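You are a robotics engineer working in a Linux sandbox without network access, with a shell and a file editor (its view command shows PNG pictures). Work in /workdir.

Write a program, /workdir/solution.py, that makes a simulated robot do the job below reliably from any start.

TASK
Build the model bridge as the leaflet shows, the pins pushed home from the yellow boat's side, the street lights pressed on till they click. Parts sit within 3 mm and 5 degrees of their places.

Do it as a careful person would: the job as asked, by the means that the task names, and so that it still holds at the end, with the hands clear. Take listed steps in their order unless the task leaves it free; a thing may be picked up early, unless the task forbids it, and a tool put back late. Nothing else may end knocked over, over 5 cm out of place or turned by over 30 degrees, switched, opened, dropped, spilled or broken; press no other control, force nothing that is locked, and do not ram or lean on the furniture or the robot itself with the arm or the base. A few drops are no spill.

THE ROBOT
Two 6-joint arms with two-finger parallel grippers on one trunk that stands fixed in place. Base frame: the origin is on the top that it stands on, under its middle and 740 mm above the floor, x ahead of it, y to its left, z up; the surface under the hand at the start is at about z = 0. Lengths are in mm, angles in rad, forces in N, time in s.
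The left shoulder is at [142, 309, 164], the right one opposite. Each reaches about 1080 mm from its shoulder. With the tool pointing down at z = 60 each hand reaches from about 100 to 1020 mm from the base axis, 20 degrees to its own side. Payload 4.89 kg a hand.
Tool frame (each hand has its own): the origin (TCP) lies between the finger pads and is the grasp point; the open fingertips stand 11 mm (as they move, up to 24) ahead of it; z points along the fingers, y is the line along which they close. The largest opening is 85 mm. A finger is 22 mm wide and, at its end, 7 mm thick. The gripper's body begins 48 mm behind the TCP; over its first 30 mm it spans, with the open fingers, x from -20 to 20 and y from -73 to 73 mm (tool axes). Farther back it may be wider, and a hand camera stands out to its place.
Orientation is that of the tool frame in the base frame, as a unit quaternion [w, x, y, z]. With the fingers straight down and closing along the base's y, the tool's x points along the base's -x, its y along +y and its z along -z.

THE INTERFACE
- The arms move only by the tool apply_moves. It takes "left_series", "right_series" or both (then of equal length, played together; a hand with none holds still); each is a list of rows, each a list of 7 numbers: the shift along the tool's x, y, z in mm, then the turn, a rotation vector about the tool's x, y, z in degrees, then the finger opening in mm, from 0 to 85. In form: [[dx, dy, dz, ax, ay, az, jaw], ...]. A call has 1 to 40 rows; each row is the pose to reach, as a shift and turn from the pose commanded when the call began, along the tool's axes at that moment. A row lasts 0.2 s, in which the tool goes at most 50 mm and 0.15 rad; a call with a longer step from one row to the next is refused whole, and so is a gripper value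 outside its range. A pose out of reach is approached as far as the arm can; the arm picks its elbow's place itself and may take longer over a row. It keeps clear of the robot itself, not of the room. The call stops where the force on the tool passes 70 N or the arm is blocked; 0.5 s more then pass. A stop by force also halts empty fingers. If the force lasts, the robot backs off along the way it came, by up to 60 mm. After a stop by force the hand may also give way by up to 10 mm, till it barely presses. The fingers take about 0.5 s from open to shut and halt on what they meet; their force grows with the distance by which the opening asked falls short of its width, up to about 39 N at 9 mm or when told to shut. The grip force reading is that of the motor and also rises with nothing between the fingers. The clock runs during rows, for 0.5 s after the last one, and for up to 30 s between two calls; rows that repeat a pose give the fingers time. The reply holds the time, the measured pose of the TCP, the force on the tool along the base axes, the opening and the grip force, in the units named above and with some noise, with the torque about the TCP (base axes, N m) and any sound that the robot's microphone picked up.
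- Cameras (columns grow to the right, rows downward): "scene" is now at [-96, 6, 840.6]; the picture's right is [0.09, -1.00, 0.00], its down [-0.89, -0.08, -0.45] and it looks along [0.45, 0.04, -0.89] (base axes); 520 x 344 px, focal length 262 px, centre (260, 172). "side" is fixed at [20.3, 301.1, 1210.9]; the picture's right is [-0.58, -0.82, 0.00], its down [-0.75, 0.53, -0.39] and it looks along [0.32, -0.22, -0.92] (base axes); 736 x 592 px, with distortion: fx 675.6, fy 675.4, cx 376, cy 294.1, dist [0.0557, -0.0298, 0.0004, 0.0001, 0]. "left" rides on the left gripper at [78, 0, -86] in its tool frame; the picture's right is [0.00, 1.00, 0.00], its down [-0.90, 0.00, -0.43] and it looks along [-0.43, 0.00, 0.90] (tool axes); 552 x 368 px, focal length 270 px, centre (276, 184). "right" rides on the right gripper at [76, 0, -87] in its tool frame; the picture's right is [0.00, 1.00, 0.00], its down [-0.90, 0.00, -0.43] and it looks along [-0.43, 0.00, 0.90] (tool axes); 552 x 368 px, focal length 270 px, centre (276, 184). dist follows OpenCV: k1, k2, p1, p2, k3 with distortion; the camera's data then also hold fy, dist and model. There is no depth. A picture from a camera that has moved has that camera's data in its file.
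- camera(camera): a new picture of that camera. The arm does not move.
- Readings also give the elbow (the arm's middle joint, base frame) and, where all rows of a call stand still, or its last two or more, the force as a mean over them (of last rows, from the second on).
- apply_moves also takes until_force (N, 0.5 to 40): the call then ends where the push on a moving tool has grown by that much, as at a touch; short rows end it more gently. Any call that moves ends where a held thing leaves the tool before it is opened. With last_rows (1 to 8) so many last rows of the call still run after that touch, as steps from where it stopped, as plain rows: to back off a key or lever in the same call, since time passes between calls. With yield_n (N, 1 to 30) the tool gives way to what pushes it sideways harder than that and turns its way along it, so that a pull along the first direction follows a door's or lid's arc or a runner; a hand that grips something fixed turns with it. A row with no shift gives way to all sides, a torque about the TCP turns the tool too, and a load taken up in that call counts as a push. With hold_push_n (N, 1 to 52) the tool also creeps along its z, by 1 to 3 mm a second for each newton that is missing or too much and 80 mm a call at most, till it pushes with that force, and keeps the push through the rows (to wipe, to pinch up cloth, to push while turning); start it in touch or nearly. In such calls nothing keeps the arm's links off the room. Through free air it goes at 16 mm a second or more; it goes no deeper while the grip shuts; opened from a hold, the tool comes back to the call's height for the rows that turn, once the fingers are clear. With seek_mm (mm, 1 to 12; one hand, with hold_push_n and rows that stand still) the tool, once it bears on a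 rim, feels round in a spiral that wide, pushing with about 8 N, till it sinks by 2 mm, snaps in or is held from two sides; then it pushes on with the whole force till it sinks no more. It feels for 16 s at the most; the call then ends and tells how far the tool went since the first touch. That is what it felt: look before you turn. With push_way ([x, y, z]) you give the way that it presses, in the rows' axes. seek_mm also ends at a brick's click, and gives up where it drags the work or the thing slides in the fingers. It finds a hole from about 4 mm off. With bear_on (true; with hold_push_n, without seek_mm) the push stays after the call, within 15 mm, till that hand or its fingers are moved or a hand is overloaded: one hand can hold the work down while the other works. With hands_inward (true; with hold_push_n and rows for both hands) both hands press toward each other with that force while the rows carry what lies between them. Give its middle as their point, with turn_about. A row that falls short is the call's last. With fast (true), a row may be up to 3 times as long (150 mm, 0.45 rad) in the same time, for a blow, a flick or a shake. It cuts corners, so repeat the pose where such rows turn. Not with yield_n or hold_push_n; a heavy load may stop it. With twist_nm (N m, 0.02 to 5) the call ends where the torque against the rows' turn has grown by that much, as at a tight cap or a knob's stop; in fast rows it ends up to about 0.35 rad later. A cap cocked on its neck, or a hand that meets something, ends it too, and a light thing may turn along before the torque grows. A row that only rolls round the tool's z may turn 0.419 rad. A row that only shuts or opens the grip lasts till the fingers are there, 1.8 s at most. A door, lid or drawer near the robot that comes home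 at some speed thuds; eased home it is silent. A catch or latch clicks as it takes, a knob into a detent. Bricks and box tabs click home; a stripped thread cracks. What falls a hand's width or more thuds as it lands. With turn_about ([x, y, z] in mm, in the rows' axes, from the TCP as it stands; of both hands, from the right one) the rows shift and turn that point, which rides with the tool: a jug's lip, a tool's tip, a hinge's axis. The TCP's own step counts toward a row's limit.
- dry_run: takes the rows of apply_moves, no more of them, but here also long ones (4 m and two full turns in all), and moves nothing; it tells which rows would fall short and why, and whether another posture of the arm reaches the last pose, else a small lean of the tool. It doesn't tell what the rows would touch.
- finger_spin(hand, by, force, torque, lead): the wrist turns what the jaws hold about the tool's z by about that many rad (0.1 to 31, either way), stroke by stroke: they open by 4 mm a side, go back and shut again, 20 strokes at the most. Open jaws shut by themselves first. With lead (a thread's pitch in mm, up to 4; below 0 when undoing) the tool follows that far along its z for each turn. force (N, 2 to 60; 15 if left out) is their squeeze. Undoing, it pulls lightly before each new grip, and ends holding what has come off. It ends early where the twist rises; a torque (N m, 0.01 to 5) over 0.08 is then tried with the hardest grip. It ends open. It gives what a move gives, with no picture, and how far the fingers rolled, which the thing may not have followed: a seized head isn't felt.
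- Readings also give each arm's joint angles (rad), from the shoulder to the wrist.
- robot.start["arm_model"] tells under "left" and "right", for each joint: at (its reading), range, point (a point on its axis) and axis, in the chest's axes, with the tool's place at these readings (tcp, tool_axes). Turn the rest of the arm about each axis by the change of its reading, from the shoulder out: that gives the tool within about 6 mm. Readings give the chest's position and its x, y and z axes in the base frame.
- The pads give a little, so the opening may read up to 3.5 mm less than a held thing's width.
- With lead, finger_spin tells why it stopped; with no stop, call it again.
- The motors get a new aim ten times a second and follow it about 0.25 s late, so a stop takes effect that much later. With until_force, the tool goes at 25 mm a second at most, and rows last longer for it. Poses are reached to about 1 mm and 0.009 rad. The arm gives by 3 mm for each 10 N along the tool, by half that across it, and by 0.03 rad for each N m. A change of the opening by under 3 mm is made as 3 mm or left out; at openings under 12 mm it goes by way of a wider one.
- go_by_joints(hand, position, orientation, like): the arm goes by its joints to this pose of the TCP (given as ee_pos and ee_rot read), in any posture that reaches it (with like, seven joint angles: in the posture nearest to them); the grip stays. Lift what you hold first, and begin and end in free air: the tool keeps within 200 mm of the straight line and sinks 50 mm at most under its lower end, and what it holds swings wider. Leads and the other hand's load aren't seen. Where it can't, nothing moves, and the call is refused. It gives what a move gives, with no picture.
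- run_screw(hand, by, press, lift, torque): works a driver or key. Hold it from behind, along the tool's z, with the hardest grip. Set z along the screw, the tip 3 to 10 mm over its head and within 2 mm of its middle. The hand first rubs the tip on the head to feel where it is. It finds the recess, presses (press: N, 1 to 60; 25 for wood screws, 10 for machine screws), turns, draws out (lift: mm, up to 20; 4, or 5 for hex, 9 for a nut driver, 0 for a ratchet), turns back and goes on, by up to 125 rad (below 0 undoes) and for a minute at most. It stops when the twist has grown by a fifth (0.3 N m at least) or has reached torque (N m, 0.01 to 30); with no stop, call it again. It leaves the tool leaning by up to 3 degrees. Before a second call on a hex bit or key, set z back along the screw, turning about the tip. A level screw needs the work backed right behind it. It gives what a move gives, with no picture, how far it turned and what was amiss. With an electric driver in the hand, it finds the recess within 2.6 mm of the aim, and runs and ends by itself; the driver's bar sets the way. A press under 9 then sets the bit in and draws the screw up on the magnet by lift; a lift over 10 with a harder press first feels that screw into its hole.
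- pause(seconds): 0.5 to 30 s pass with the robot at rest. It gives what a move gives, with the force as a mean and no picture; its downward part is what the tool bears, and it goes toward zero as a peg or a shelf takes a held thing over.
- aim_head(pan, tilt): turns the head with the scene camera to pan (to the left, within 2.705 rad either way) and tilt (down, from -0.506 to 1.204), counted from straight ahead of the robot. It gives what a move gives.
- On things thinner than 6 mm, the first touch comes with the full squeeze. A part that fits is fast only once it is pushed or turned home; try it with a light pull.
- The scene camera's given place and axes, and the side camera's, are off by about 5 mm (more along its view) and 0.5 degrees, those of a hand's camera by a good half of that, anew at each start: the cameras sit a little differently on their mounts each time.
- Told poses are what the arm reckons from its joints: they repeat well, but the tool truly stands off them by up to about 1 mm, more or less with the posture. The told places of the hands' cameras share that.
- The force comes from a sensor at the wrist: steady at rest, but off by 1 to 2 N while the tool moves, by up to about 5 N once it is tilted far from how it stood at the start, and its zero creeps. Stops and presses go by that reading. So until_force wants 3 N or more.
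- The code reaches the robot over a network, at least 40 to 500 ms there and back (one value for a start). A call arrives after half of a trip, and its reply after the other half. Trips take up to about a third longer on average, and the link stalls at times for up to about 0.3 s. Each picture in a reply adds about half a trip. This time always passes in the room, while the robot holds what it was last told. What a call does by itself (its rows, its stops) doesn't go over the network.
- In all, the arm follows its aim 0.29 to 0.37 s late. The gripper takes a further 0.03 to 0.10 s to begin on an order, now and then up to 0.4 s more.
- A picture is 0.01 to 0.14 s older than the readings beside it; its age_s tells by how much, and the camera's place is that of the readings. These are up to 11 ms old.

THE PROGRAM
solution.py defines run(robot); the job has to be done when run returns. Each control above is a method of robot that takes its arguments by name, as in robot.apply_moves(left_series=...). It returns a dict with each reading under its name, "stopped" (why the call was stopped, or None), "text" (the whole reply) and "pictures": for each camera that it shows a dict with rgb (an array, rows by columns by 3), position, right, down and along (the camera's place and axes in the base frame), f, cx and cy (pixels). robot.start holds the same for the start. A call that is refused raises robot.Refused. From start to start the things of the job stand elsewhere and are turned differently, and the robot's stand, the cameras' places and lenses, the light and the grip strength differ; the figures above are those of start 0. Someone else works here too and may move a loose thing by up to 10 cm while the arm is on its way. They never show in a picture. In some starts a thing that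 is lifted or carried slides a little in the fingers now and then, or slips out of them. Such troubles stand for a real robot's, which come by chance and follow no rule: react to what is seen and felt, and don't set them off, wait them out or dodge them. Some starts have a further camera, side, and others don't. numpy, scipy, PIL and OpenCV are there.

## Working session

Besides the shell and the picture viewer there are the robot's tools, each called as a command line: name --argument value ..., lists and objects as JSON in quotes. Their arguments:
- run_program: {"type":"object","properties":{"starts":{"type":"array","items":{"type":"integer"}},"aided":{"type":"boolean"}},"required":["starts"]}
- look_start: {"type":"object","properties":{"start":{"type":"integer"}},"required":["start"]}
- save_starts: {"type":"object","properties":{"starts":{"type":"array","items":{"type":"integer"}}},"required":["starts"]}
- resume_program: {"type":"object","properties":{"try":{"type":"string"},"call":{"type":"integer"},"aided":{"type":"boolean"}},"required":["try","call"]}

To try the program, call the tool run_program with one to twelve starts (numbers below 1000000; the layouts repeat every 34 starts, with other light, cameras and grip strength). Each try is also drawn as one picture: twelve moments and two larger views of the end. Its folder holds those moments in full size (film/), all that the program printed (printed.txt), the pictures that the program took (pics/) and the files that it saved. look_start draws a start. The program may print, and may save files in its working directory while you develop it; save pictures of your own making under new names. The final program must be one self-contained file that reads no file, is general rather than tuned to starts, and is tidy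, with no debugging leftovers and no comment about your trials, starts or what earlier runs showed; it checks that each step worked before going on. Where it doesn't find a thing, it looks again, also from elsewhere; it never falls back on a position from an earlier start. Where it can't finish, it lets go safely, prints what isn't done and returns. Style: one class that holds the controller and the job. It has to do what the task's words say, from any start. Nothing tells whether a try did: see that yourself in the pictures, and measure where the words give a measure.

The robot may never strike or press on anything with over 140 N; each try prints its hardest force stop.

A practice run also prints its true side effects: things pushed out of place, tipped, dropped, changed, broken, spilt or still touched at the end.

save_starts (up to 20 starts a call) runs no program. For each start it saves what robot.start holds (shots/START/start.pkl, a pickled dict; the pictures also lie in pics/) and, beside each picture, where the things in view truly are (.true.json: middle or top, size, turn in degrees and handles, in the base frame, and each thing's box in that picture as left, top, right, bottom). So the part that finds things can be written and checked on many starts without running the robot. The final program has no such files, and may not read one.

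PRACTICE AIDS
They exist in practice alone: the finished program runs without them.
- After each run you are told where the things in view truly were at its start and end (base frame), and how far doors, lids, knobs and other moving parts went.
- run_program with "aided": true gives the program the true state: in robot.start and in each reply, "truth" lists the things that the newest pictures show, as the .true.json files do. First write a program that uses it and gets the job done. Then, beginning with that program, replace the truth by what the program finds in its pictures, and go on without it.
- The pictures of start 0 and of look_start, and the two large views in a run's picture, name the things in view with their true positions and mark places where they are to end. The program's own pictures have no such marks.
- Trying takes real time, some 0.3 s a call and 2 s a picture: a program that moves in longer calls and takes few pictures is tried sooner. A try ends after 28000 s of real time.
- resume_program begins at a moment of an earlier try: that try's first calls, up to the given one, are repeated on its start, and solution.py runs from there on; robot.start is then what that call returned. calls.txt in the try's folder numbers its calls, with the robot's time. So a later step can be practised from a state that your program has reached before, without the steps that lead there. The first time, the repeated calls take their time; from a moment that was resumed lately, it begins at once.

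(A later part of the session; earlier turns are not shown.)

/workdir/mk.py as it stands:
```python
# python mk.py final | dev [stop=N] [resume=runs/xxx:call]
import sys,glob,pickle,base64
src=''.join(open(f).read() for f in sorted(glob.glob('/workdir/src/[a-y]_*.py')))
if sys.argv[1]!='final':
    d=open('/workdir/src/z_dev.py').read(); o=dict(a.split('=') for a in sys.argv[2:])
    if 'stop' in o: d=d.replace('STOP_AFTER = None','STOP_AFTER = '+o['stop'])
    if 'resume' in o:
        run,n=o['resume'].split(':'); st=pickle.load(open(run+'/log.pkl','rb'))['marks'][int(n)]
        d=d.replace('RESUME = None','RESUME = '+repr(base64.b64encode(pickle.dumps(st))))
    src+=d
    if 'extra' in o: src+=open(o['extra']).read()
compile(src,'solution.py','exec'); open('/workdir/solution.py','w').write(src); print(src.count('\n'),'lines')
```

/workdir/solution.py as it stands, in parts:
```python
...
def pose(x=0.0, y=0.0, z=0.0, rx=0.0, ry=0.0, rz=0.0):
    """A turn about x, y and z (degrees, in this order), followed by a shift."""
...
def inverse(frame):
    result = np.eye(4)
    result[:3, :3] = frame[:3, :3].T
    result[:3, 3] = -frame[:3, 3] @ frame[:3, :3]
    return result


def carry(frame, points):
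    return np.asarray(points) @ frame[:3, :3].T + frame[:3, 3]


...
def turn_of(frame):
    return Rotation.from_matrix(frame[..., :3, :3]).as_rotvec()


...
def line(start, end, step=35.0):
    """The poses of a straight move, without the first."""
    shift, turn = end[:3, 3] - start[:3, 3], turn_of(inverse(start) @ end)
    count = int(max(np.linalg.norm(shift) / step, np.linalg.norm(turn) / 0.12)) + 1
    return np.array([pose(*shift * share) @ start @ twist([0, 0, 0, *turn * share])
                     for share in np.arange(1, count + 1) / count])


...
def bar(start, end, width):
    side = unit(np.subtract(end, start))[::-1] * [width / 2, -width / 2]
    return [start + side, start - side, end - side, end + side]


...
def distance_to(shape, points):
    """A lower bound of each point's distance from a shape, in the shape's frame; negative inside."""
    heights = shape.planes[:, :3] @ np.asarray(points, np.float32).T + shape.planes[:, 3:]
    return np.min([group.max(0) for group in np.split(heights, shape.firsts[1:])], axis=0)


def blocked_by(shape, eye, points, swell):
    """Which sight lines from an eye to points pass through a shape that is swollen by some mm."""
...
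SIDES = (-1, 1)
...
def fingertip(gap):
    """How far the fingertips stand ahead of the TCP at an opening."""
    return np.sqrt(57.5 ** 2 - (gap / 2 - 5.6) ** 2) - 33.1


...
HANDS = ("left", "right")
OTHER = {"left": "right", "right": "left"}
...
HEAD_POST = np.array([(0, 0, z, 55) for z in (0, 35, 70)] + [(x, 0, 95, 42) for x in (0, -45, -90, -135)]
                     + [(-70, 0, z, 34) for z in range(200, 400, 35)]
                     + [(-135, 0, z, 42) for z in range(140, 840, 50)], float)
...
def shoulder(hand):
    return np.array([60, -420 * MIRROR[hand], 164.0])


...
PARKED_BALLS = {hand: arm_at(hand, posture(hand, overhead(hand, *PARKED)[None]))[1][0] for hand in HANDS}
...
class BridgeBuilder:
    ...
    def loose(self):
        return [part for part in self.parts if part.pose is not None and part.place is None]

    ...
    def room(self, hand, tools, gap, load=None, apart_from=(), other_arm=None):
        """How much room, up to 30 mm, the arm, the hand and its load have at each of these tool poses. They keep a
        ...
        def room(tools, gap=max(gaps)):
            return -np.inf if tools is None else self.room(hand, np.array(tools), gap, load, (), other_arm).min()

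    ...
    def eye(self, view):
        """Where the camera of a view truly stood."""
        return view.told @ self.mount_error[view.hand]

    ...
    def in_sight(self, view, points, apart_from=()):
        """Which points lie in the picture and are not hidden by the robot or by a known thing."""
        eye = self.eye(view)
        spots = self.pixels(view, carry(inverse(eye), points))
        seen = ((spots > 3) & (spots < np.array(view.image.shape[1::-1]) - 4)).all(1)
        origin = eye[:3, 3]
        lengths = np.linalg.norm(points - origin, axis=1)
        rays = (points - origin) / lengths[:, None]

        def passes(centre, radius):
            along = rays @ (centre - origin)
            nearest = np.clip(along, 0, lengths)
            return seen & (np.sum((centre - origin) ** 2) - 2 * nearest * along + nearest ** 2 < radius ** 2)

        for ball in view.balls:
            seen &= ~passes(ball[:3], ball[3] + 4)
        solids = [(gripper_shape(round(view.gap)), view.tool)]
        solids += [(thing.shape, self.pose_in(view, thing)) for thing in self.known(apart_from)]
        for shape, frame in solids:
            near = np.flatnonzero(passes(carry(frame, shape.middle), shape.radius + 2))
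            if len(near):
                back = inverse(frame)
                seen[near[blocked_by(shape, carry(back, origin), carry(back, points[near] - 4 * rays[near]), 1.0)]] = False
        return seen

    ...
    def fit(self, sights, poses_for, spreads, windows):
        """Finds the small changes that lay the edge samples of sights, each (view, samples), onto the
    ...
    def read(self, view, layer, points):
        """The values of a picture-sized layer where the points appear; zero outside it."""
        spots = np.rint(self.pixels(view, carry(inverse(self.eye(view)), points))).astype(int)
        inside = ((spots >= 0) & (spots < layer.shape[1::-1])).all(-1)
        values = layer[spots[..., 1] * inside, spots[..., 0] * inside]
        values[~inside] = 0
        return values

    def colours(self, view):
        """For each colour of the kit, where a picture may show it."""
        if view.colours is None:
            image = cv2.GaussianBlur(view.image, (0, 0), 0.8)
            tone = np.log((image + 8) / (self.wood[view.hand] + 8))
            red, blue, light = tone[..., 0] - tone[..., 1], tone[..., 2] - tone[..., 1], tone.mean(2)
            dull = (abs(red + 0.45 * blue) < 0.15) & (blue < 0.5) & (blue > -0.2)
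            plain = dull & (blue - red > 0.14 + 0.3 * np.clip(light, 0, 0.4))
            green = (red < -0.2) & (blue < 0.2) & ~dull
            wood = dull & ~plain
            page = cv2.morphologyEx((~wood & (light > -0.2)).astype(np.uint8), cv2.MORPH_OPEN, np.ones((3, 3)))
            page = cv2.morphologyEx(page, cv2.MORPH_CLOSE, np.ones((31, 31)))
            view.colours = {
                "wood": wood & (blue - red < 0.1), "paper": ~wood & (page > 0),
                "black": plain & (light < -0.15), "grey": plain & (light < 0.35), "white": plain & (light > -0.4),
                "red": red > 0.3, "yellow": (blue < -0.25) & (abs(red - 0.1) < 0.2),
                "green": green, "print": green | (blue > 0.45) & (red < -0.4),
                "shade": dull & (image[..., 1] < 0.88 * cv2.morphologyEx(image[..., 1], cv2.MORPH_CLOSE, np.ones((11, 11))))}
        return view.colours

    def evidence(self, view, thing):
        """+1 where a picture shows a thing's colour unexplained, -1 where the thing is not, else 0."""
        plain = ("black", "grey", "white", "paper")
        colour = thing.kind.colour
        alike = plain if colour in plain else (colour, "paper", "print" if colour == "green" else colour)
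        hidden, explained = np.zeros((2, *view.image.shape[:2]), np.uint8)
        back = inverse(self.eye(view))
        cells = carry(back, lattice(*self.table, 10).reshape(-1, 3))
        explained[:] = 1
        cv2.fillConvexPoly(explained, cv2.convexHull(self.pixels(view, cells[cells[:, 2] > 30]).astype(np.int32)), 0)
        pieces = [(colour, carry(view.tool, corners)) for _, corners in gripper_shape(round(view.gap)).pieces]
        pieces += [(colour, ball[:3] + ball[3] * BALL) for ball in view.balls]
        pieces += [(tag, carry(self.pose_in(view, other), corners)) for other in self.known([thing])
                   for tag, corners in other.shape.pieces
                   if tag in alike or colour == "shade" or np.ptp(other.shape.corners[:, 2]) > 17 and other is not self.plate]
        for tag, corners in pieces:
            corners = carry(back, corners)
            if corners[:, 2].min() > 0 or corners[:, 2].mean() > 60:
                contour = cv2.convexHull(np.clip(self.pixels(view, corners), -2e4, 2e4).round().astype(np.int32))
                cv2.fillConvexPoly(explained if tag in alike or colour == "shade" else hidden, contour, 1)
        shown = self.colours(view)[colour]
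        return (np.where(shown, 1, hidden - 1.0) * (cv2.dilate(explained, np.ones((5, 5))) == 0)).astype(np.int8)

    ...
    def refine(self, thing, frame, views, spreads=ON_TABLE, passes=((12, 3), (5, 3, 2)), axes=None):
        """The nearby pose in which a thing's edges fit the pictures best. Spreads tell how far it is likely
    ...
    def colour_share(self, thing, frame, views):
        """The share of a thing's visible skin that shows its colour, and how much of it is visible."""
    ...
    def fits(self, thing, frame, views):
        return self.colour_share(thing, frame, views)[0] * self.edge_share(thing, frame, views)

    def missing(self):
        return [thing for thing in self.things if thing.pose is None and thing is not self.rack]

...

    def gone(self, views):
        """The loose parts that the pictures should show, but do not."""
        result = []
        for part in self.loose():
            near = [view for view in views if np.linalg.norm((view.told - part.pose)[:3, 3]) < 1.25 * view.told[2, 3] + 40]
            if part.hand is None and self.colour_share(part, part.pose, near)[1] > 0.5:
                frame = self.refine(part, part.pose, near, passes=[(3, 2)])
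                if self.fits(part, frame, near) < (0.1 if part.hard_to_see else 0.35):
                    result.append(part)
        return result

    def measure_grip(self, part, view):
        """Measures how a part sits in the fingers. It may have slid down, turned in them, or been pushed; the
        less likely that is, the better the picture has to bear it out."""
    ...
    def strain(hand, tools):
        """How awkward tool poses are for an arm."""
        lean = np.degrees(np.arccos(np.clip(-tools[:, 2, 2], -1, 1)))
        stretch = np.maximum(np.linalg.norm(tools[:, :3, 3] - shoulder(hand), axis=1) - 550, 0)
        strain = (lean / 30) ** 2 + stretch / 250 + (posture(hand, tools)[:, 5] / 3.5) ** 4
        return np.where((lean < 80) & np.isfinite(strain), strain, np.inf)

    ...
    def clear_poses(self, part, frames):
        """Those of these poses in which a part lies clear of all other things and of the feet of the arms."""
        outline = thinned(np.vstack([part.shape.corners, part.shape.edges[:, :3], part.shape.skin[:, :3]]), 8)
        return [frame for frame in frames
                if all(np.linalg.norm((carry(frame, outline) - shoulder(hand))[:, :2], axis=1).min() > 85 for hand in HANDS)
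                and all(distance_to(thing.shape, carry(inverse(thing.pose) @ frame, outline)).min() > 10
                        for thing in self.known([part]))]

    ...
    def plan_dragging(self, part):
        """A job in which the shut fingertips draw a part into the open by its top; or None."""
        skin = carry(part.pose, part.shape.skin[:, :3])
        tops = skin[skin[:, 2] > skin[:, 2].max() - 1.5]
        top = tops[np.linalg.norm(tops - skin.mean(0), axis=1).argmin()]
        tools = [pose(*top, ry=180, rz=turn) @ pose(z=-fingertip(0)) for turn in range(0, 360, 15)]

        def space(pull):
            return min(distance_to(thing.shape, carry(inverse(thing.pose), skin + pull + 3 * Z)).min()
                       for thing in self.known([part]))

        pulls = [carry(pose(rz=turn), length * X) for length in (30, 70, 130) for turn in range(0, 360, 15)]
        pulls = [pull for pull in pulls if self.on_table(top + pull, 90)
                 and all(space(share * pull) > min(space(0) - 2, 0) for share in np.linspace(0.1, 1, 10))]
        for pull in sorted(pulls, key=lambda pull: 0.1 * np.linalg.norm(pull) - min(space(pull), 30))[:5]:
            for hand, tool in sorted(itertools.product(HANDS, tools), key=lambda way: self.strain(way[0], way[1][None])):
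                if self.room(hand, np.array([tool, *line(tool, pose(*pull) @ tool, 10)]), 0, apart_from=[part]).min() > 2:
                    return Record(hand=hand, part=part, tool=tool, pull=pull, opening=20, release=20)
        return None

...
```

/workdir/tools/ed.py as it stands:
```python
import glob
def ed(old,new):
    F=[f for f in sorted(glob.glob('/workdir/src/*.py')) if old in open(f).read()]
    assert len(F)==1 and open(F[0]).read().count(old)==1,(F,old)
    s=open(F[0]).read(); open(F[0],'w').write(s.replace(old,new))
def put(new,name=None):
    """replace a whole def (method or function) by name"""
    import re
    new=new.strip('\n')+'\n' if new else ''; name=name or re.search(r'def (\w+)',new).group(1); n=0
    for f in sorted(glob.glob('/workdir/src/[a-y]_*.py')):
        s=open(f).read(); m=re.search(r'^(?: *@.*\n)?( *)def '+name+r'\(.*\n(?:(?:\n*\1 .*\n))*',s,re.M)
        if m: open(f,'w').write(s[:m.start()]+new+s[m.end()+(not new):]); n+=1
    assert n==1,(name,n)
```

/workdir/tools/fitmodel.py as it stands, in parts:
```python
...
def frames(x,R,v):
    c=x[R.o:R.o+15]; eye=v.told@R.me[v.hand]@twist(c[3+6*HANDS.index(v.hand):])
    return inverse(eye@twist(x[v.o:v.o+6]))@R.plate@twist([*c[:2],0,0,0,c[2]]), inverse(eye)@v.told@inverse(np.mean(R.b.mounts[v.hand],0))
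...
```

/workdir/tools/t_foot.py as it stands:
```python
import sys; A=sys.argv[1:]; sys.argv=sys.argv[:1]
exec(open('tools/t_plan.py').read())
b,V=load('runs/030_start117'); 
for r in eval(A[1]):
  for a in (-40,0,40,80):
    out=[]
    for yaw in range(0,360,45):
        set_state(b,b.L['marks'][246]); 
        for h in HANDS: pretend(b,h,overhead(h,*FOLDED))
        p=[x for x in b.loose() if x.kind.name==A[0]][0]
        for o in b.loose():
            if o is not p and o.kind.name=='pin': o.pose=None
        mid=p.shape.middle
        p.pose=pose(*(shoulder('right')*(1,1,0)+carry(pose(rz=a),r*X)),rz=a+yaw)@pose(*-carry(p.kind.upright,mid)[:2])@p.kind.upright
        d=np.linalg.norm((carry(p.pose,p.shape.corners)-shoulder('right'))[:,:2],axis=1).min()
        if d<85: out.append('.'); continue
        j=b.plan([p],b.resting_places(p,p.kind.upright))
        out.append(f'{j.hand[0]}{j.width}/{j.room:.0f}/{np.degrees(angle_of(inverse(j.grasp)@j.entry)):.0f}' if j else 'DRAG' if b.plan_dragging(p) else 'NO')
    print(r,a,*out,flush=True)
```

View /tmp/o.png

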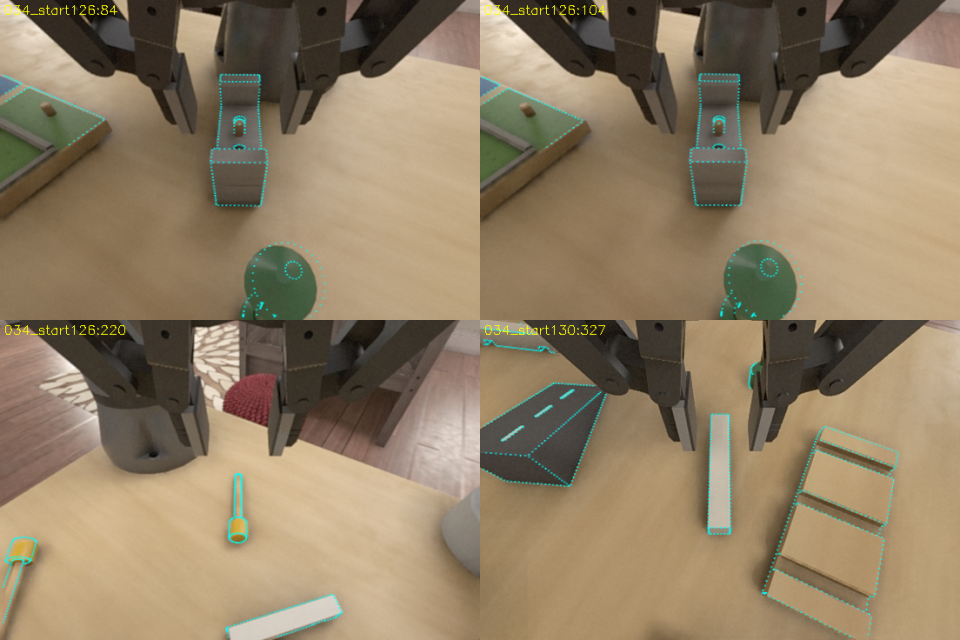

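```bash
cd /workdir && export OMP_NUM_THREADS=1; python - <<'E'
import sys; sys.path.insert(0,'tools')
from ed import *
put('''
    def gone(self, views):
        """The loose parts that the pictures should show, but do not. For one that is hard to see, its colour will do."""
        result = []
        for part in self.loose():
            near = [view for view in views if np.linalg.norm((view.told - part.pose)[:3, 3]) < 1.25 * view.told[2, 3] + 40]
            if part.hand is None and self.colour_share(part, part.pose, near)[1] > 0.5:
                frame = self.refine(part, part.pose, near, passes=[(3, 2)])
                coloured = part.hard_to_see and self.colour_share(part, frame, near)[0] > 0.12
                if not coloured and self.fits(part, frame, near) < 0.35:
                    result.append(part)
        return result
''')
E
python mk.py final; python -m pyflakes solution.py 2>&1 | head; awk 'length>120{n++} length>125{print FILENAME": "FNR": "length} END{print n}' solution.py; python - <<'E'
import ast,re
s=open('/workdir/solution.py').read(); t=ast.parse(s)
names=[n.name for n in ast.walk(t) if isinstance(n,(ast.FunctionDef,ast.ClassDef))]+[x.id for n in t.body if isinstance(n,ast.Assign) for x in ast.walk(n.targets[0]) if isinstance(x,ast.Name)]
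print([n for n in names if len(re.findall(r'\b'+n+r'\b',s))<2]); print(re.findall(r'.*(?:print\(|open\(|truth|pickle).*',s))
E
sed -n 40,179p src/a_geometry.py; sed -n 45,151p src/d_sight.py
```

```text
1796 lines
python3.13: No module named pyflakes
solution.py: 985: 126
22
['run', '__init__']
['            print(f"Setback: {setback}.")', '                print(f"Setback: {setback}.")', '            print(f"Stopped: {setback}.")', '        print("Not fitted: " + ", ".join(left) + "." if left else "The bridge is built.")']

def inverse(frame):
    result = np.eye(4)
    result[:3, :3] = frame[:3, :3].T
    result[:3, 3] = -frame[:3, 3] @ frame[:3, :3]
    return result


def carry(frame, points):
    return np.asarray(points) @ frame[:3, :3].T + frame[:3, 3]


def unit(vectors):
    return vectors / (np.linalg.norm(vectors, axis=-1, keepdims=True) + 1e-12)


def turn_of(frame):
    return Rotation.from_matrix(frame[..., :3, :3]).as_rotvec()


def angle_of(frame):
    return np.linalg.norm(turn_of(frame), axis=-1)


def agree(first, second, slack):
    """Whether two poses lie within some mm, and as many hundredths of a radian, of each other."""
    return np.linalg.norm((first - second)[:3, 3]) < slack and angle_of(inverse(first) @ second) < slack / 100


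def nudged(frame, pivot, change):
    """A pose after a small shift and turn along the outer axes, about one of its own points."""
    centre = carry(frame, pivot)
    return pose(*centre) @ twist(change) @ pose(*-centre) @ frame


def line(start, end, step=35.0):
    """The poses of a straight move, without the first."""
    shift, turn = end[:3, 3] - start[:3, 3], turn_of(inverse(start) @ end)
    count = int(max(np.linalg.norm(shift) / step, np.linalg.norm(turn) / 0.12)) + 1
    return np.array([pose(*shift * share) @ start @ twist([0, 0, 0, *turn * share])
                     for share in np.arange(1, count + 1) / count])


def thinned(points, cell):
    return points[np.sort(np.unique(np.floor(points[:, :3] / cell), axis=0, return_index=True)[1])]


def lattice(xs, ys, step, z=0.0):
    return np.stack(np.broadcast_arrays(np.arange(*xs, step)[:, None], np.arange(*ys, step), float(z)), axis=-1)


def box(xs, ys, zs):
    return np.array(list(itertools.product(xs, ys, zs)), float)


def prism(profile, axis, ends):
    return np.array([np.insert(np.array(corner, float), axis, end) for corner in profile for end in ends])


def circle(radius, a=0.0, b=0.0, sides=16):
    angles = (np.arange(sides) + 0.5) * 2 * np.pi / sides
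    return np.c_[a + radius * np.cos(angles), b + radius * np.sin(angles)]


def turned(axis, *rings):
    """The corners of a turned piece, from rings given as (place along the axis, radius)."""
    return np.vstack([prism(circle(radius * 1.005), axis, [at]) for at, radius in rings])


def bar(start, end, width):
    side = unit(np.subtract(end, start))[::-1] * [width / 2, -width / 2]
    return [start + side, start - side, end - side, end + side]


def stroke(profile, axis, at, facing=1, closed=False):
    """Lines drawn on a face, as (start, end, the face's normal)."""
    points = prism(profile, axis, [at])
    ends = np.roll(points, -1, axis=0) if closed else points[1:]
    return [(a, b, np.eye(3)[axis] * facing) for a, b in zip(points, ends)]


def make_shape(pieces, lines=(), spacing=3.0, bevel=0.0):
    """A shape made of convex pieces, each (colour, corners), with samples of its edges and skin."""
    planes, edges, skin, colours = [], [], [], []
    chance = np.random.default_rng(0)

    def sample_edge(a, b, normals, widths, sharp):
        count = max(1, round(np.linalg.norm(b - a) / spacing))
        for share in (np.arange(count) + 0.5) / count:
            edges.append([*(a + share * (b - a)), *unit(b - a), *normals[0], *normals[1], *widths, sharp])

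    for colour, corners in pieces:
        hull = ConvexHull(corners)
        planes.append(np.unique(hull.equations.round(5) + 0.0, axis=0))
        for face, triangle in enumerate(hull.simplices):
            a, b, c = corners[triangle]
            count = int(np.linalg.norm(np.cross(b - a, c - a)) / (8 * spacing ** 2) + chance.random())
            skin += [[*point, *hull.equations[face, :3]] for point in chance.dirichlet([1] * 3, count) @ [a, b, c]]
            colours += [colour] * count
            for opposite, other in enumerate(hull.neighbors[face]):
                pair = hull.equations[[face, other]]
                bend = pair[0, :3] @ pair[1, :3]
                if other > face and bend < 0.9999:
                    a, b = corners[np.delete(triangle, opposite)]
                    away = np.linalg.norm(np.cross(corners - a, unit(b - a)), axis=1)
                    widths = [away[abs(corners @ plane[:3] + plane[3]) < 1e-3].max() for plane in pair]
                    sample_edge(a, b, pair[:, :3], widths, bend < 0.8)
    for a, b, normal in lines:
        sample_edge(a, b, [normal, normal], [20, 20], True)

    corners = np.vstack([piece for _, piece in pieces])
    middle = (corners.min(0) + corners.max(0)) / 2
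    shape = Record(pieces=pieces, corners=corners, middle=middle, planes=np.vstack(planes).astype(np.float32),
                   firsts=np.cumsum([0] + [len(group) for group in planes[:-1]]), bevel=bevel,
                   radius=np.linalg.norm(corners - middle, axis=1).max())
    edges, skin = np.array(edges), np.array(skin)
    across = 0.3 * (edges[:, 6:9] - edges[:, 9:12])
    seam = np.minimum(distance_to(shape, edges[:, :3] + across), distance_to(shape, edges[:, :3] - across)) < -0.05
    outside = distance_to(shape, skin[:, :3] + 0.3 * skin[:, 3:]) > 0
    shape.edges, shape.skin, shape.colours = edges[~seam], skin[outside], np.array(colours)[outside]
    return shape


def distance_to(shape, points):
    """A lower bound of each point's distance from a shape, in the shape's frame; negative inside."""
    heights = shape.planes[:, :3] @ np.asarray(points, np.float32).T + shape.planes[:, 3:]
    return np.min([group.max(0) for group in np.split(heights, shape.firsts[1:])], axis=0)


def blocked_by(shape, eye, points, swell):
    """Which sight lines from an eye to points pass through a shape that is swollen by some mm."""
    normals, offsets = shape.planes[:, :3], shape.planes[:, 3:] - np.float32(swell)
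    near = normals @ np.asarray(eye, np.float32)[:, None] + offsets
    far = normals @ np.asarray(points, np.float32).T + offsets
    crossing = np.abs(near) / np.maximum(np.sign(near) * (near - far), 1e-6)
    enter, leave = np.where(near > 0, crossing, 0), np.where(near > 0, 1, np.minimum(crossing, 1))
    groups = zip(np.split(enter, shape.firsts[1:]), np.split(leave, shape.firsts[1:]))
    return np.any([a.max(0) < b.min(0) for a, b in groups], axis=0)


                seen[near[blocked_by(shape, carry(back, origin), carry(back, points[near] - 4 * rays[near]), 1.0)]] = False
        return seen

    @staticmethod
    def pose_in(view, thing):
        return view.tool @ inverse(thing.grasp) if thing.hand == view.hand else thing.pose

    def outline(self, view, thing, frame):
        """The samples of a thing's edges that a view should show if the thing had this pose."""
        shape, edges = thing.shape, thing.shape.edges
        eye = carry(inverse(frame), self.eye(view)[:3, 3])
        rays = eye - edges[:, :3]
        scale = view.f / np.sum(rays ** 2, axis=1)
        first = np.sum(rays * edges[:, 6:9], axis=1) * edges[:, 12] * scale
        second = np.sum(rays * edges[:, 9:12], axis=1) * edges[:, 13] * scale
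        edges = edges[(first * second < 0) | ((np.minimum(first, second) > 3.5) & (edges[:, 14] > 0))]
        edges = edges[~blocked_by(shape, eye, edges[:, :3], -0.15)]
        normals = edges[:, 6:9], edges[:, 9:12]
        edges[:, :3] -= shape.bevel * np.add(*normals) * np.linalg.norm(np.cross(*normals), axis=1, keepdims=True) ** 2
        return np.insert(edges[self.in_sight(view, carry(frame, edges[:, :3]), [thing]), :6], 6, thing is self.plate, 1)

    def find_edges(self, view, samples, frame, window):
        """Searches across each edge sample (posed in the camera's frame) for the picture's edges.
        In a wide search for the plate's print, mere light and shade on wood do not count."""
        points = carry(frame, samples[:, :3])
        spots = self.pixels(view, points)
        along = self.pixels(view, points + samples[:, 3:6] @ frame[:3, :3].T * points[:, 2:] / view.f) - spots
        length, along = np.minimum(np.linalg.norm(along, axis=1), 1), unit(along)
        across = along[:, ::-1] * (-1, 1)
        steps = np.arange(-2 * window - 3, 2 * window + 4) / 2
        grid = spots[:, None] + steps[:, None] * across[:, None]
        profile = sum(cv2.remap(view.image, (grid + shift * along[:, None]).astype(np.float32), None, cv2.INTER_CUBIC,
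                                borderMode=cv2.BORDER_REPLICATE) for shift in (-1.2, 0, 1.2)) / 3
        rising = (profile[:, 5:-1, 0] > profile[:, 1:-5, 0]) | (samples[:, 6:] == 0)
        if window > 4:
            wood = unit(self.wood[view.hand])
            profile -= samples[:, None, 6:] * (profile @ wood)[..., None] * wood
        slope = np.linalg.norm(profile[:, 4:] + profile[:, 3:-1] - profile[:, 1:-3] - profile[:, :-4], axis=2) / 3
        before, here, after, steps = slope[:, :-2], slope[:, 1:-1], slope[:, 2:], steps[3:-3]
        peaks = np.where(rising & (here >= before) & (here > after) & (here > 3), here ** 2 / (here ** 2 + 64), 0)
        best = np.arange(len(peaks)), (peaks * np.exp(-1.5 * (steps / window) ** 2)).argmax(1)
        bend = np.minimum(before[best] - 2 * here[best] + after[best], -1e-6)
        offset = steps[best[1]] + np.clip(0.25 * (before[best] - after[best]) / bend, -0.25, 0.25)
        gain = np.c_[across, -np.sum(across * points[:, :2], axis=1) / points[:, 2]] * view.f / points[:, 2:]
        levers = gain[:, :, None] * np.c_[samples[:, :3], np.ones(len(samples))][:, None]
        return Record(peaks=peaks, offset=offset, strength=peaks[best], length=length, levers=levers.reshape(-1, 12))

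    def best_overlay(self, slopes, peaks, state):
        """The step of a fit that puts the most samples on edges. Slopes are in pixels for each unit of it."""
        window, rows = peaks.shape[1] // 4, np.arange(len(peaks))
        guesses = np.zeros((1, len(state)))
        for width in np.geomspace(window / 2.5, 0.3, 8):
            spread = np.linalg.cholesky(np.linalg.inv(np.eye(len(state)) + slopes.T @ slopes / (len(rows) * width ** 2)))
            guesses = np.vstack([guesses, np.resize(guesses, (300, len(state)))
                                 + self.chance.normal(size=(300, len(state))) @ spread.T])
            blur = 1.6 + 0.7 * width
            padded = np.pad(peaks, ((0, 0), (int(2 * blur) + 1,) * 2))
            merit = np.max([np.roll(padded, step, axis=1) * np.exp(-0.5 * (step / blur) ** 2)
                            for step in range(-int(2 * blur), int(2 * blur) + 1)], axis=0)
            columns = np.clip(2 * guesses @ slopes.T + merit.shape[1] / 2, 0, merit.shape[1] - 1).astype(int)
            guesses = guesses[np.argsort(0.3 * np.sum((state + guesses) ** 2, axis=1) - merit[rows, columns].sum(1))[:10]]
        return guesses[0]

    def fit(self, sights, poses_for, spreads, windows):
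        """Finds the small changes that lay the edge samples of sights, each (view, samples), onto the
        pictures' edges. poses_for(changes) gives each sight's pose in its camera's frame."""
        spreads = np.asarray(spreads, float)
        state = np.zeros(len(spreads))
        used = [index for index, (_, samples) in enumerate(sights) if len(samples) > 3]
        for window in windows if used else ():
            frames = np.array(poses_for(state * spreads))
            rates = np.array([poses_for((state + 1e-3 * step) * spreads) for step in np.eye(len(state))])
            rates = (rates - frames)[:, :, :3].reshape(len(state), -1, 12) / 1e-3
            found = [self.find_edges(*sights[index], frames[index], window) for index in used]
            slopes = np.vstack([edges.levers @ rates[:, index].T for index, edges in zip(used, found)])
            if window > 4 and len(state) <= 6:
                few = slice(None, None, 1 + len(slopes) // 500)
                peaks = np.vstack([edges.peaks * edges.length[:, None] for edges in found])
                state += self.best_overlay(slopes[few], peaks[few].astype(np.float32), state)
                continue
            offsets, weights = np.hstack([(edges.offset, edges.strength * edges.length) for edges in found])
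            step = np.zeros(len(state))
            for tolerance in (window / 2, window / 3, window / 4):
                pulls = slopes.T * weights / (1 + ((slopes @ step - offsets) / tolerance) ** 2) ** 2
                step = np.linalg.solve(np.eye(len(state)) + pulls @ slopes, pulls @ offsets - state)
            state += step
        return state * spreads

    def calibrate(self, views):
        """Fits the mounting errors of both hand cameras to the plate's print and to the open fingers."""
        plate = self.plate

        def moved(change):
            mounts = {hand: self.mount_error[hand] @ twist(change[3 + 6 * side:]) for side, hand in enumerate(HANDS)}
            return plate.pose @ twist([*change[:2], 0, 0, 0, change[2]]), mounts

        def poses_for(change):
            frame, mounts = moved(change)
            backs = [inverse(view.told @ mounts[view.hand]) for view in views]
            return ([back @ pose(*slack) @ frame for back, slack in zip(backs, change[15:].reshape(-1, 3))]
                    + [back @ view.tool for back, view in zip(backs, views)])

        for pads, windows in (([], (12, 10, 8, 6, 5, 3, 2)), (pad_edges(), (4, 3, 2, 2))):
            sights = [(view, self.outline(view, plate, plate.pose)) for view in views] + [(view, pads) for view in views]
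            spreads = [10, 10, 0.05] + [3, 3, 4, 0.006, 0.006, 0.006] * 2 + [0.3] * 3 * len(views)
            plate.pose, self.mount_error = moved(self.fit(sights, poses_for, spreads, windows))
```

```bash
cd /workdir && awk 'length>120{print FILENAME":"FNR":"$0}' src/[a-y]_*.py
```

```text
src/b_shapes.py:41:    marks = [np.array([(x, y, height + slope * y) for x, y in np.add(bar((0, -length / 2), (0, length / 2), 2.6), (0, at))])
src/b_shapes.py:151:        probes = np.insert(np.random.default_rng(0).permutation(shape.skin[shape.colours == colour])[:240], 6, 1, axis=1)
src/b_shapes.py:167:    corner = min(carry(frame, np.array([(11 * side, 0, fingertip(width)) for side in SIDES])), key=lambda point: point[2])
src/b_shapes.py:243:        + make_grasps(18, [(abs(x) / 30, pose(x, 0, 9, rx=90 * s)) for x in (0, -12, 12) for s in SIDES], slanting, (5,))
src/c_arm.py:98:FEELERS = 1.3 * np.array([(0, 0), (1, 0), (-1, 0), (0, 1), (0, -1), (1, 1), (-1, -1), (1, -1), (-1, 1), (2, 0), (-2, 0)])
src/c_arm.py:222:        others = np.vstack([HEAD_POST, PARKED_BALLS[OTHER[hand]] if other_arm is None else other_arm]).astype(np.float32)
src/c_arm.py:234:                np.minimum.at(result, np.nonzero(near)[0], distance_to(thing.shape, local[near]) - 1.3 * probes[near][:, 3])
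src/d_sight.py:45:                seen[near[blocked_by(shape, carry(back, origin), carry(back, points[near] - 4 * rays[near]), 1.0)]] = False
src/d_sight.py:97:            spread = np.linalg.cholesky(np.linalg.inv(np.eye(len(state)) + slopes.T @ slopes / (len(rows) * width ** 2)))
src/d_sight.py:105:            guesses = guesses[np.argsort(0.3 * np.sum((state + guesses) ** 2, axis=1) - merit[rows, columns].sum(1))[:10]]
src/d_sight.py:148:            sights = [(view, self.outline(view, plate, plate.pose)) for view in views] + [(view, pads) for view in views]
src/e_find.py:44:                "shade": dull & (image[..., 1] < 0.88 * cv2.morphologyEx(image[..., 1], cv2.MORPH_CLOSE, np.ones((11, 11))))}
src/e_find.py:61:                   if tag in alike or colour == "shade" or np.ptp(other.shape.corners[:, 2]) > 17 and other is not self.plate]
src/e_find.py:216:        for thing in sorted(self.missing(), key=lambda thing: (thing is self.cradle, -np.ptp(thing.kind.probes[:, :3]))):
src/e_find.py:277:        """The loose parts that the pictures should show, but do not. For one that is hard to see, its colour will do."""
src/e_find.py:280:            near = [view for view in views if np.linalg.norm((view.told - part.pose)[:3, 3]) < 1.25 * view.told[2, 3] + 40]
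src/e_find.py:303:            score, best = max((score, best), (self.fits(part, frame, [view]) - doubt, frame), key=lambda found: found[0])
src/f_job.py:12:        short, aside, turn = offset @ kind.way, np.linalg.norm(np.cross(offset, kind.way)), turn_of(inverse(place) @ frame)
src/f_job.py:80:            leave = room(hand, part, ends[goal, grasp], width, approaches[goal] @ frames[grasp]) if take[0] > 1 else take
src/f_job.py:114:                if all(np.linalg.norm((carry(frame, outline) - shoulder(hand))[:, :2], axis=1).min() > 85 for hand in HANDS)
src/f_job.py:188:            for hand, tool in sorted(itertools.product(HANDS, tools), key=lambda way: self.strain(way[0], way[1][None])):
src/f_job.py:189:                if self.room(hand, np.array([tool, *line(tool, pose(*pull) @ tool, 10)]), 0, apart_from=[part]).min() > 2:
```

```bash
cd /workdir && export OMP_NUM_THREADS=1; python - <<'E'
import sys; sys.path.insert(0,'tools')
from ed import *
ed('''    marks = [np.array([(x, y, height + slope * y) for x, y in np.add(bar((0, -length / 2), (0, length / 2), 2.6), (0, at))])
             for at in middles]
''','''    dash = np.array(bar((0, -length / 2), (0, length / 2), 2.6))
    marks = [np.array([(x, y, height + slope * y) for x, y in dash + (0, at)]) for at in middles]
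''')
ed('''        probes = np.insert(np.random.default_rng(0).permutation(shape.skin[shape.colours == colour])[:240], 6, 1, axis=1)
''','''        skin = np.random.default_rng(0).permutation(shape.skin[shape.colours == colour])
        probes = np.insert(skin[:240], 6, 1, axis=1)
''')
ed("min(carry(frame, np.array([(11 * side, 0, fingertip(width)) for side in SIDES])), key","min(carry(frame, [(11 * side, 0, fingertip(width)) for side in SIDES]), key")
ed('''for x in (0, -12, 12) for s in SIDES], slanting, (5,))
''','''for x in (0, -12, 12) for s in SIDES],
                      slanting, (5,))
''')
ed('''(0, -1), (1, 1), (-1, -1)''','''(0, -1),
                          (1, 1), (-1, -1)''')
ed('''        others = np.vstack([HEAD_POST, PARKED_BALLS[OTHER[hand]] if other_arm is None else other_arm]).astype(np.float32)
''','''        others = np.float32([*HEAD_POST, *(PARKED_BALLS[OTHER[hand]] if other_arm is None else other_arm)])
''')
ed('''                np.minimum.at(result, np.nonzero(near)[0], distance_to(thing.shape, local[near]) - 1.3 * probes[near][:, 3])
''','''                distances = distance_to(thing.shape, local[near]) - 1.3 * probes[near][:, 3]
                np.minimum.at(result, np.nonzero(near)[0], distances)
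''')
ed('''                back = inverse(frame)
                seen[near[blocked_by(shape, carry(back, origin), carry(back, points[near] - 4 * rays[near]), 1.0)]] = False
''','''                back, ends = inverse(frame), points[near] - 4 * rays[near]
                seen[near[blocked_by(shape, carry(back, origin), carry(back, ends), 1.0)]] = False
''')
ed('''            spread = np.linalg.cholesky(np.linalg.inv(np.eye(len(state)) + slopes.T @ slopes / (len(rows) * width ** 2)))
''','''            firmness = np.eye(len(state)) + slopes.T @ slopes / (len(rows) * width ** 2)
            spread = np.linalg.cholesky(np.linalg.inv(firmness))
''')
ed('''            guesses = guesses[np.argsort(0.3 * np.sum((state + guesses) ** 2, axis=1) - merit[rows, columns].sum(1))[:10]]
''','''            costs = 0.3 * np.sum((state + guesses) ** 2, axis=1) - merit[rows, columns].sum(1)
            guesses = guesses[np.argsort(costs)[:10]]
''')
ed('''plate.pose)) for view in views] + [(view, pads) for view in views]
''','''plate.pose)) for view in views]
            sights += [(view, pads) for view in views]
''')
ed('''            view.colours = {
''','''            unshaded = cv2.morphologyEx(image[..., 1], cv2.MORPH_CLOSE, np.ones((11, 11)))
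            view.colours = {
''')
ed("0.88 * cv2.morphologyEx(image[..., 1], cv2.MORPH_CLOSE, np.ones((11, 11))))}","0.88 * unshaded)}")
ed('''                   for tag, corners in other.shape.pieces
                   if tag in alike or colour == "shade" or np.ptp''','''                   for tag, corners in other.shape.pieces if tag in alike or colour == "shade"
                   or np.ptp''')
ed('''        for thing in sorted(self.missing(), key=lambda thing: (thing is self.cradle, -np.ptp(thing.kind.probes[:, :3]))):
''','''        wanted = sorted(self.missing(), key=lambda thing: (thing is self.cradle, -np.ptp(thing.kind.probes[:, :3])))
        for thing in wanted:
''')
ed('''but do not. For one that is hard to see, its colour will do."""''','''but do not. If one is hard to see, its colour will do."""''')
ed('''            near = [view for view in views if np.linalg.norm((view.told - part.pose)''','''            near = [view for view in views
                    if np.linalg.norm((view.told - part.pose)''')
ed('''(self.fits(part, frame, [view]) - doubt, frame), key=lambda found: found[0])''','''(self.fits(part, frame, [view]) - doubt, frame), key=lambda fit: fit[0])''')
ed('''        short, aside, turn = offset @ kind.way, np.linalg.norm(np.cross(offset, kind.way)), turn_of(inverse(place) @ frame)
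''','''        short, aside = offset @ kind.way, np.linalg.norm(np.cross(offset, kind.way))
        turn = turn_of(inverse(place) @ frame)
''')
ed('''            leave = room(hand, part, ends[goal, grasp], width, approaches[goal] @ frames[grasp]) if take[0] > 1 else take
''','''            if take[0] <= 1:
                continue
            leave = room(hand, part, ends[goal, grasp], width, approaches[goal] @ frames[grasp])
''')
ed('''        return [frame for frame in frames
                if all(np.linalg.norm((carry(frame, outline) - shoulder(hand))[:, :2], axis=1).min() > 85 for hand in HANDS)
''','''        feet = np.array([shoulder(hand)[:2] for hand in HANDS])
        return [frame for frame in frames
                if np.linalg.norm(carry(frame, outline)[:, None, :2] - feet, axis=2).min() > 85
''')
ed('''        for pull in sorted(pulls, key=lambda pull: 0.1 * np.linalg.norm(pull) - min(space(pull), 30))[:5]:
            for hand, tool in sorted(itertools.product(HANDS, tools), key=lambda way: self.strain(way[0], way[1][None])):
                if self.room(hand, np.array([tool, *line(tool, pose(*pull) @ tool, 10)]), 0, apart_from=[part]).min() > 2:
                    return Record(hand=hand, part=part, tool=tool, pull=pull, opening=20, release=20)
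''','''        pulls.sort(key=lambda pull: 0.1 * np.linalg.norm(pull) - min(space(pull), 30))
        ways = sorted(itertools.product(HANDS, tools), key=lambda way: self.strain(way[0], way[1][None]))
        for pull, (hand, tool) in itertools.product(pulls[:5], ways):
            if self.room(hand, np.array([tool, *line(tool, pose(*pull) @ tool, 10)]), 0, apart_from=[part]).min() > 2:
                return Record(hand=hand, part=part, tool=tool, pull=pull, opening=20, release=20)
''')
E
python mk.py final; awk 'length>120{print FILENAME":"FNR":"$0}' solution.py; timeout 300 python tools/t_plan.py '[15]' &  timeout 300 python tools/t_foot.py ramp '(135,)'; wait
```

```text
1811 lines
135 -40 NO . r50/30/0 . NO . r50/11/0 .
135 0 NO . r50/11/0 . DRAG . l50/2/0 .
135 40 NO . l50/20/0 . DRAG . r50/12/0 .
135 80 NO . l50/20/0 . DRAG . l50/10/0 .
15 16 26s pin r [170 -342] l47 r5.1 DETOUR[522 -395]up1
```

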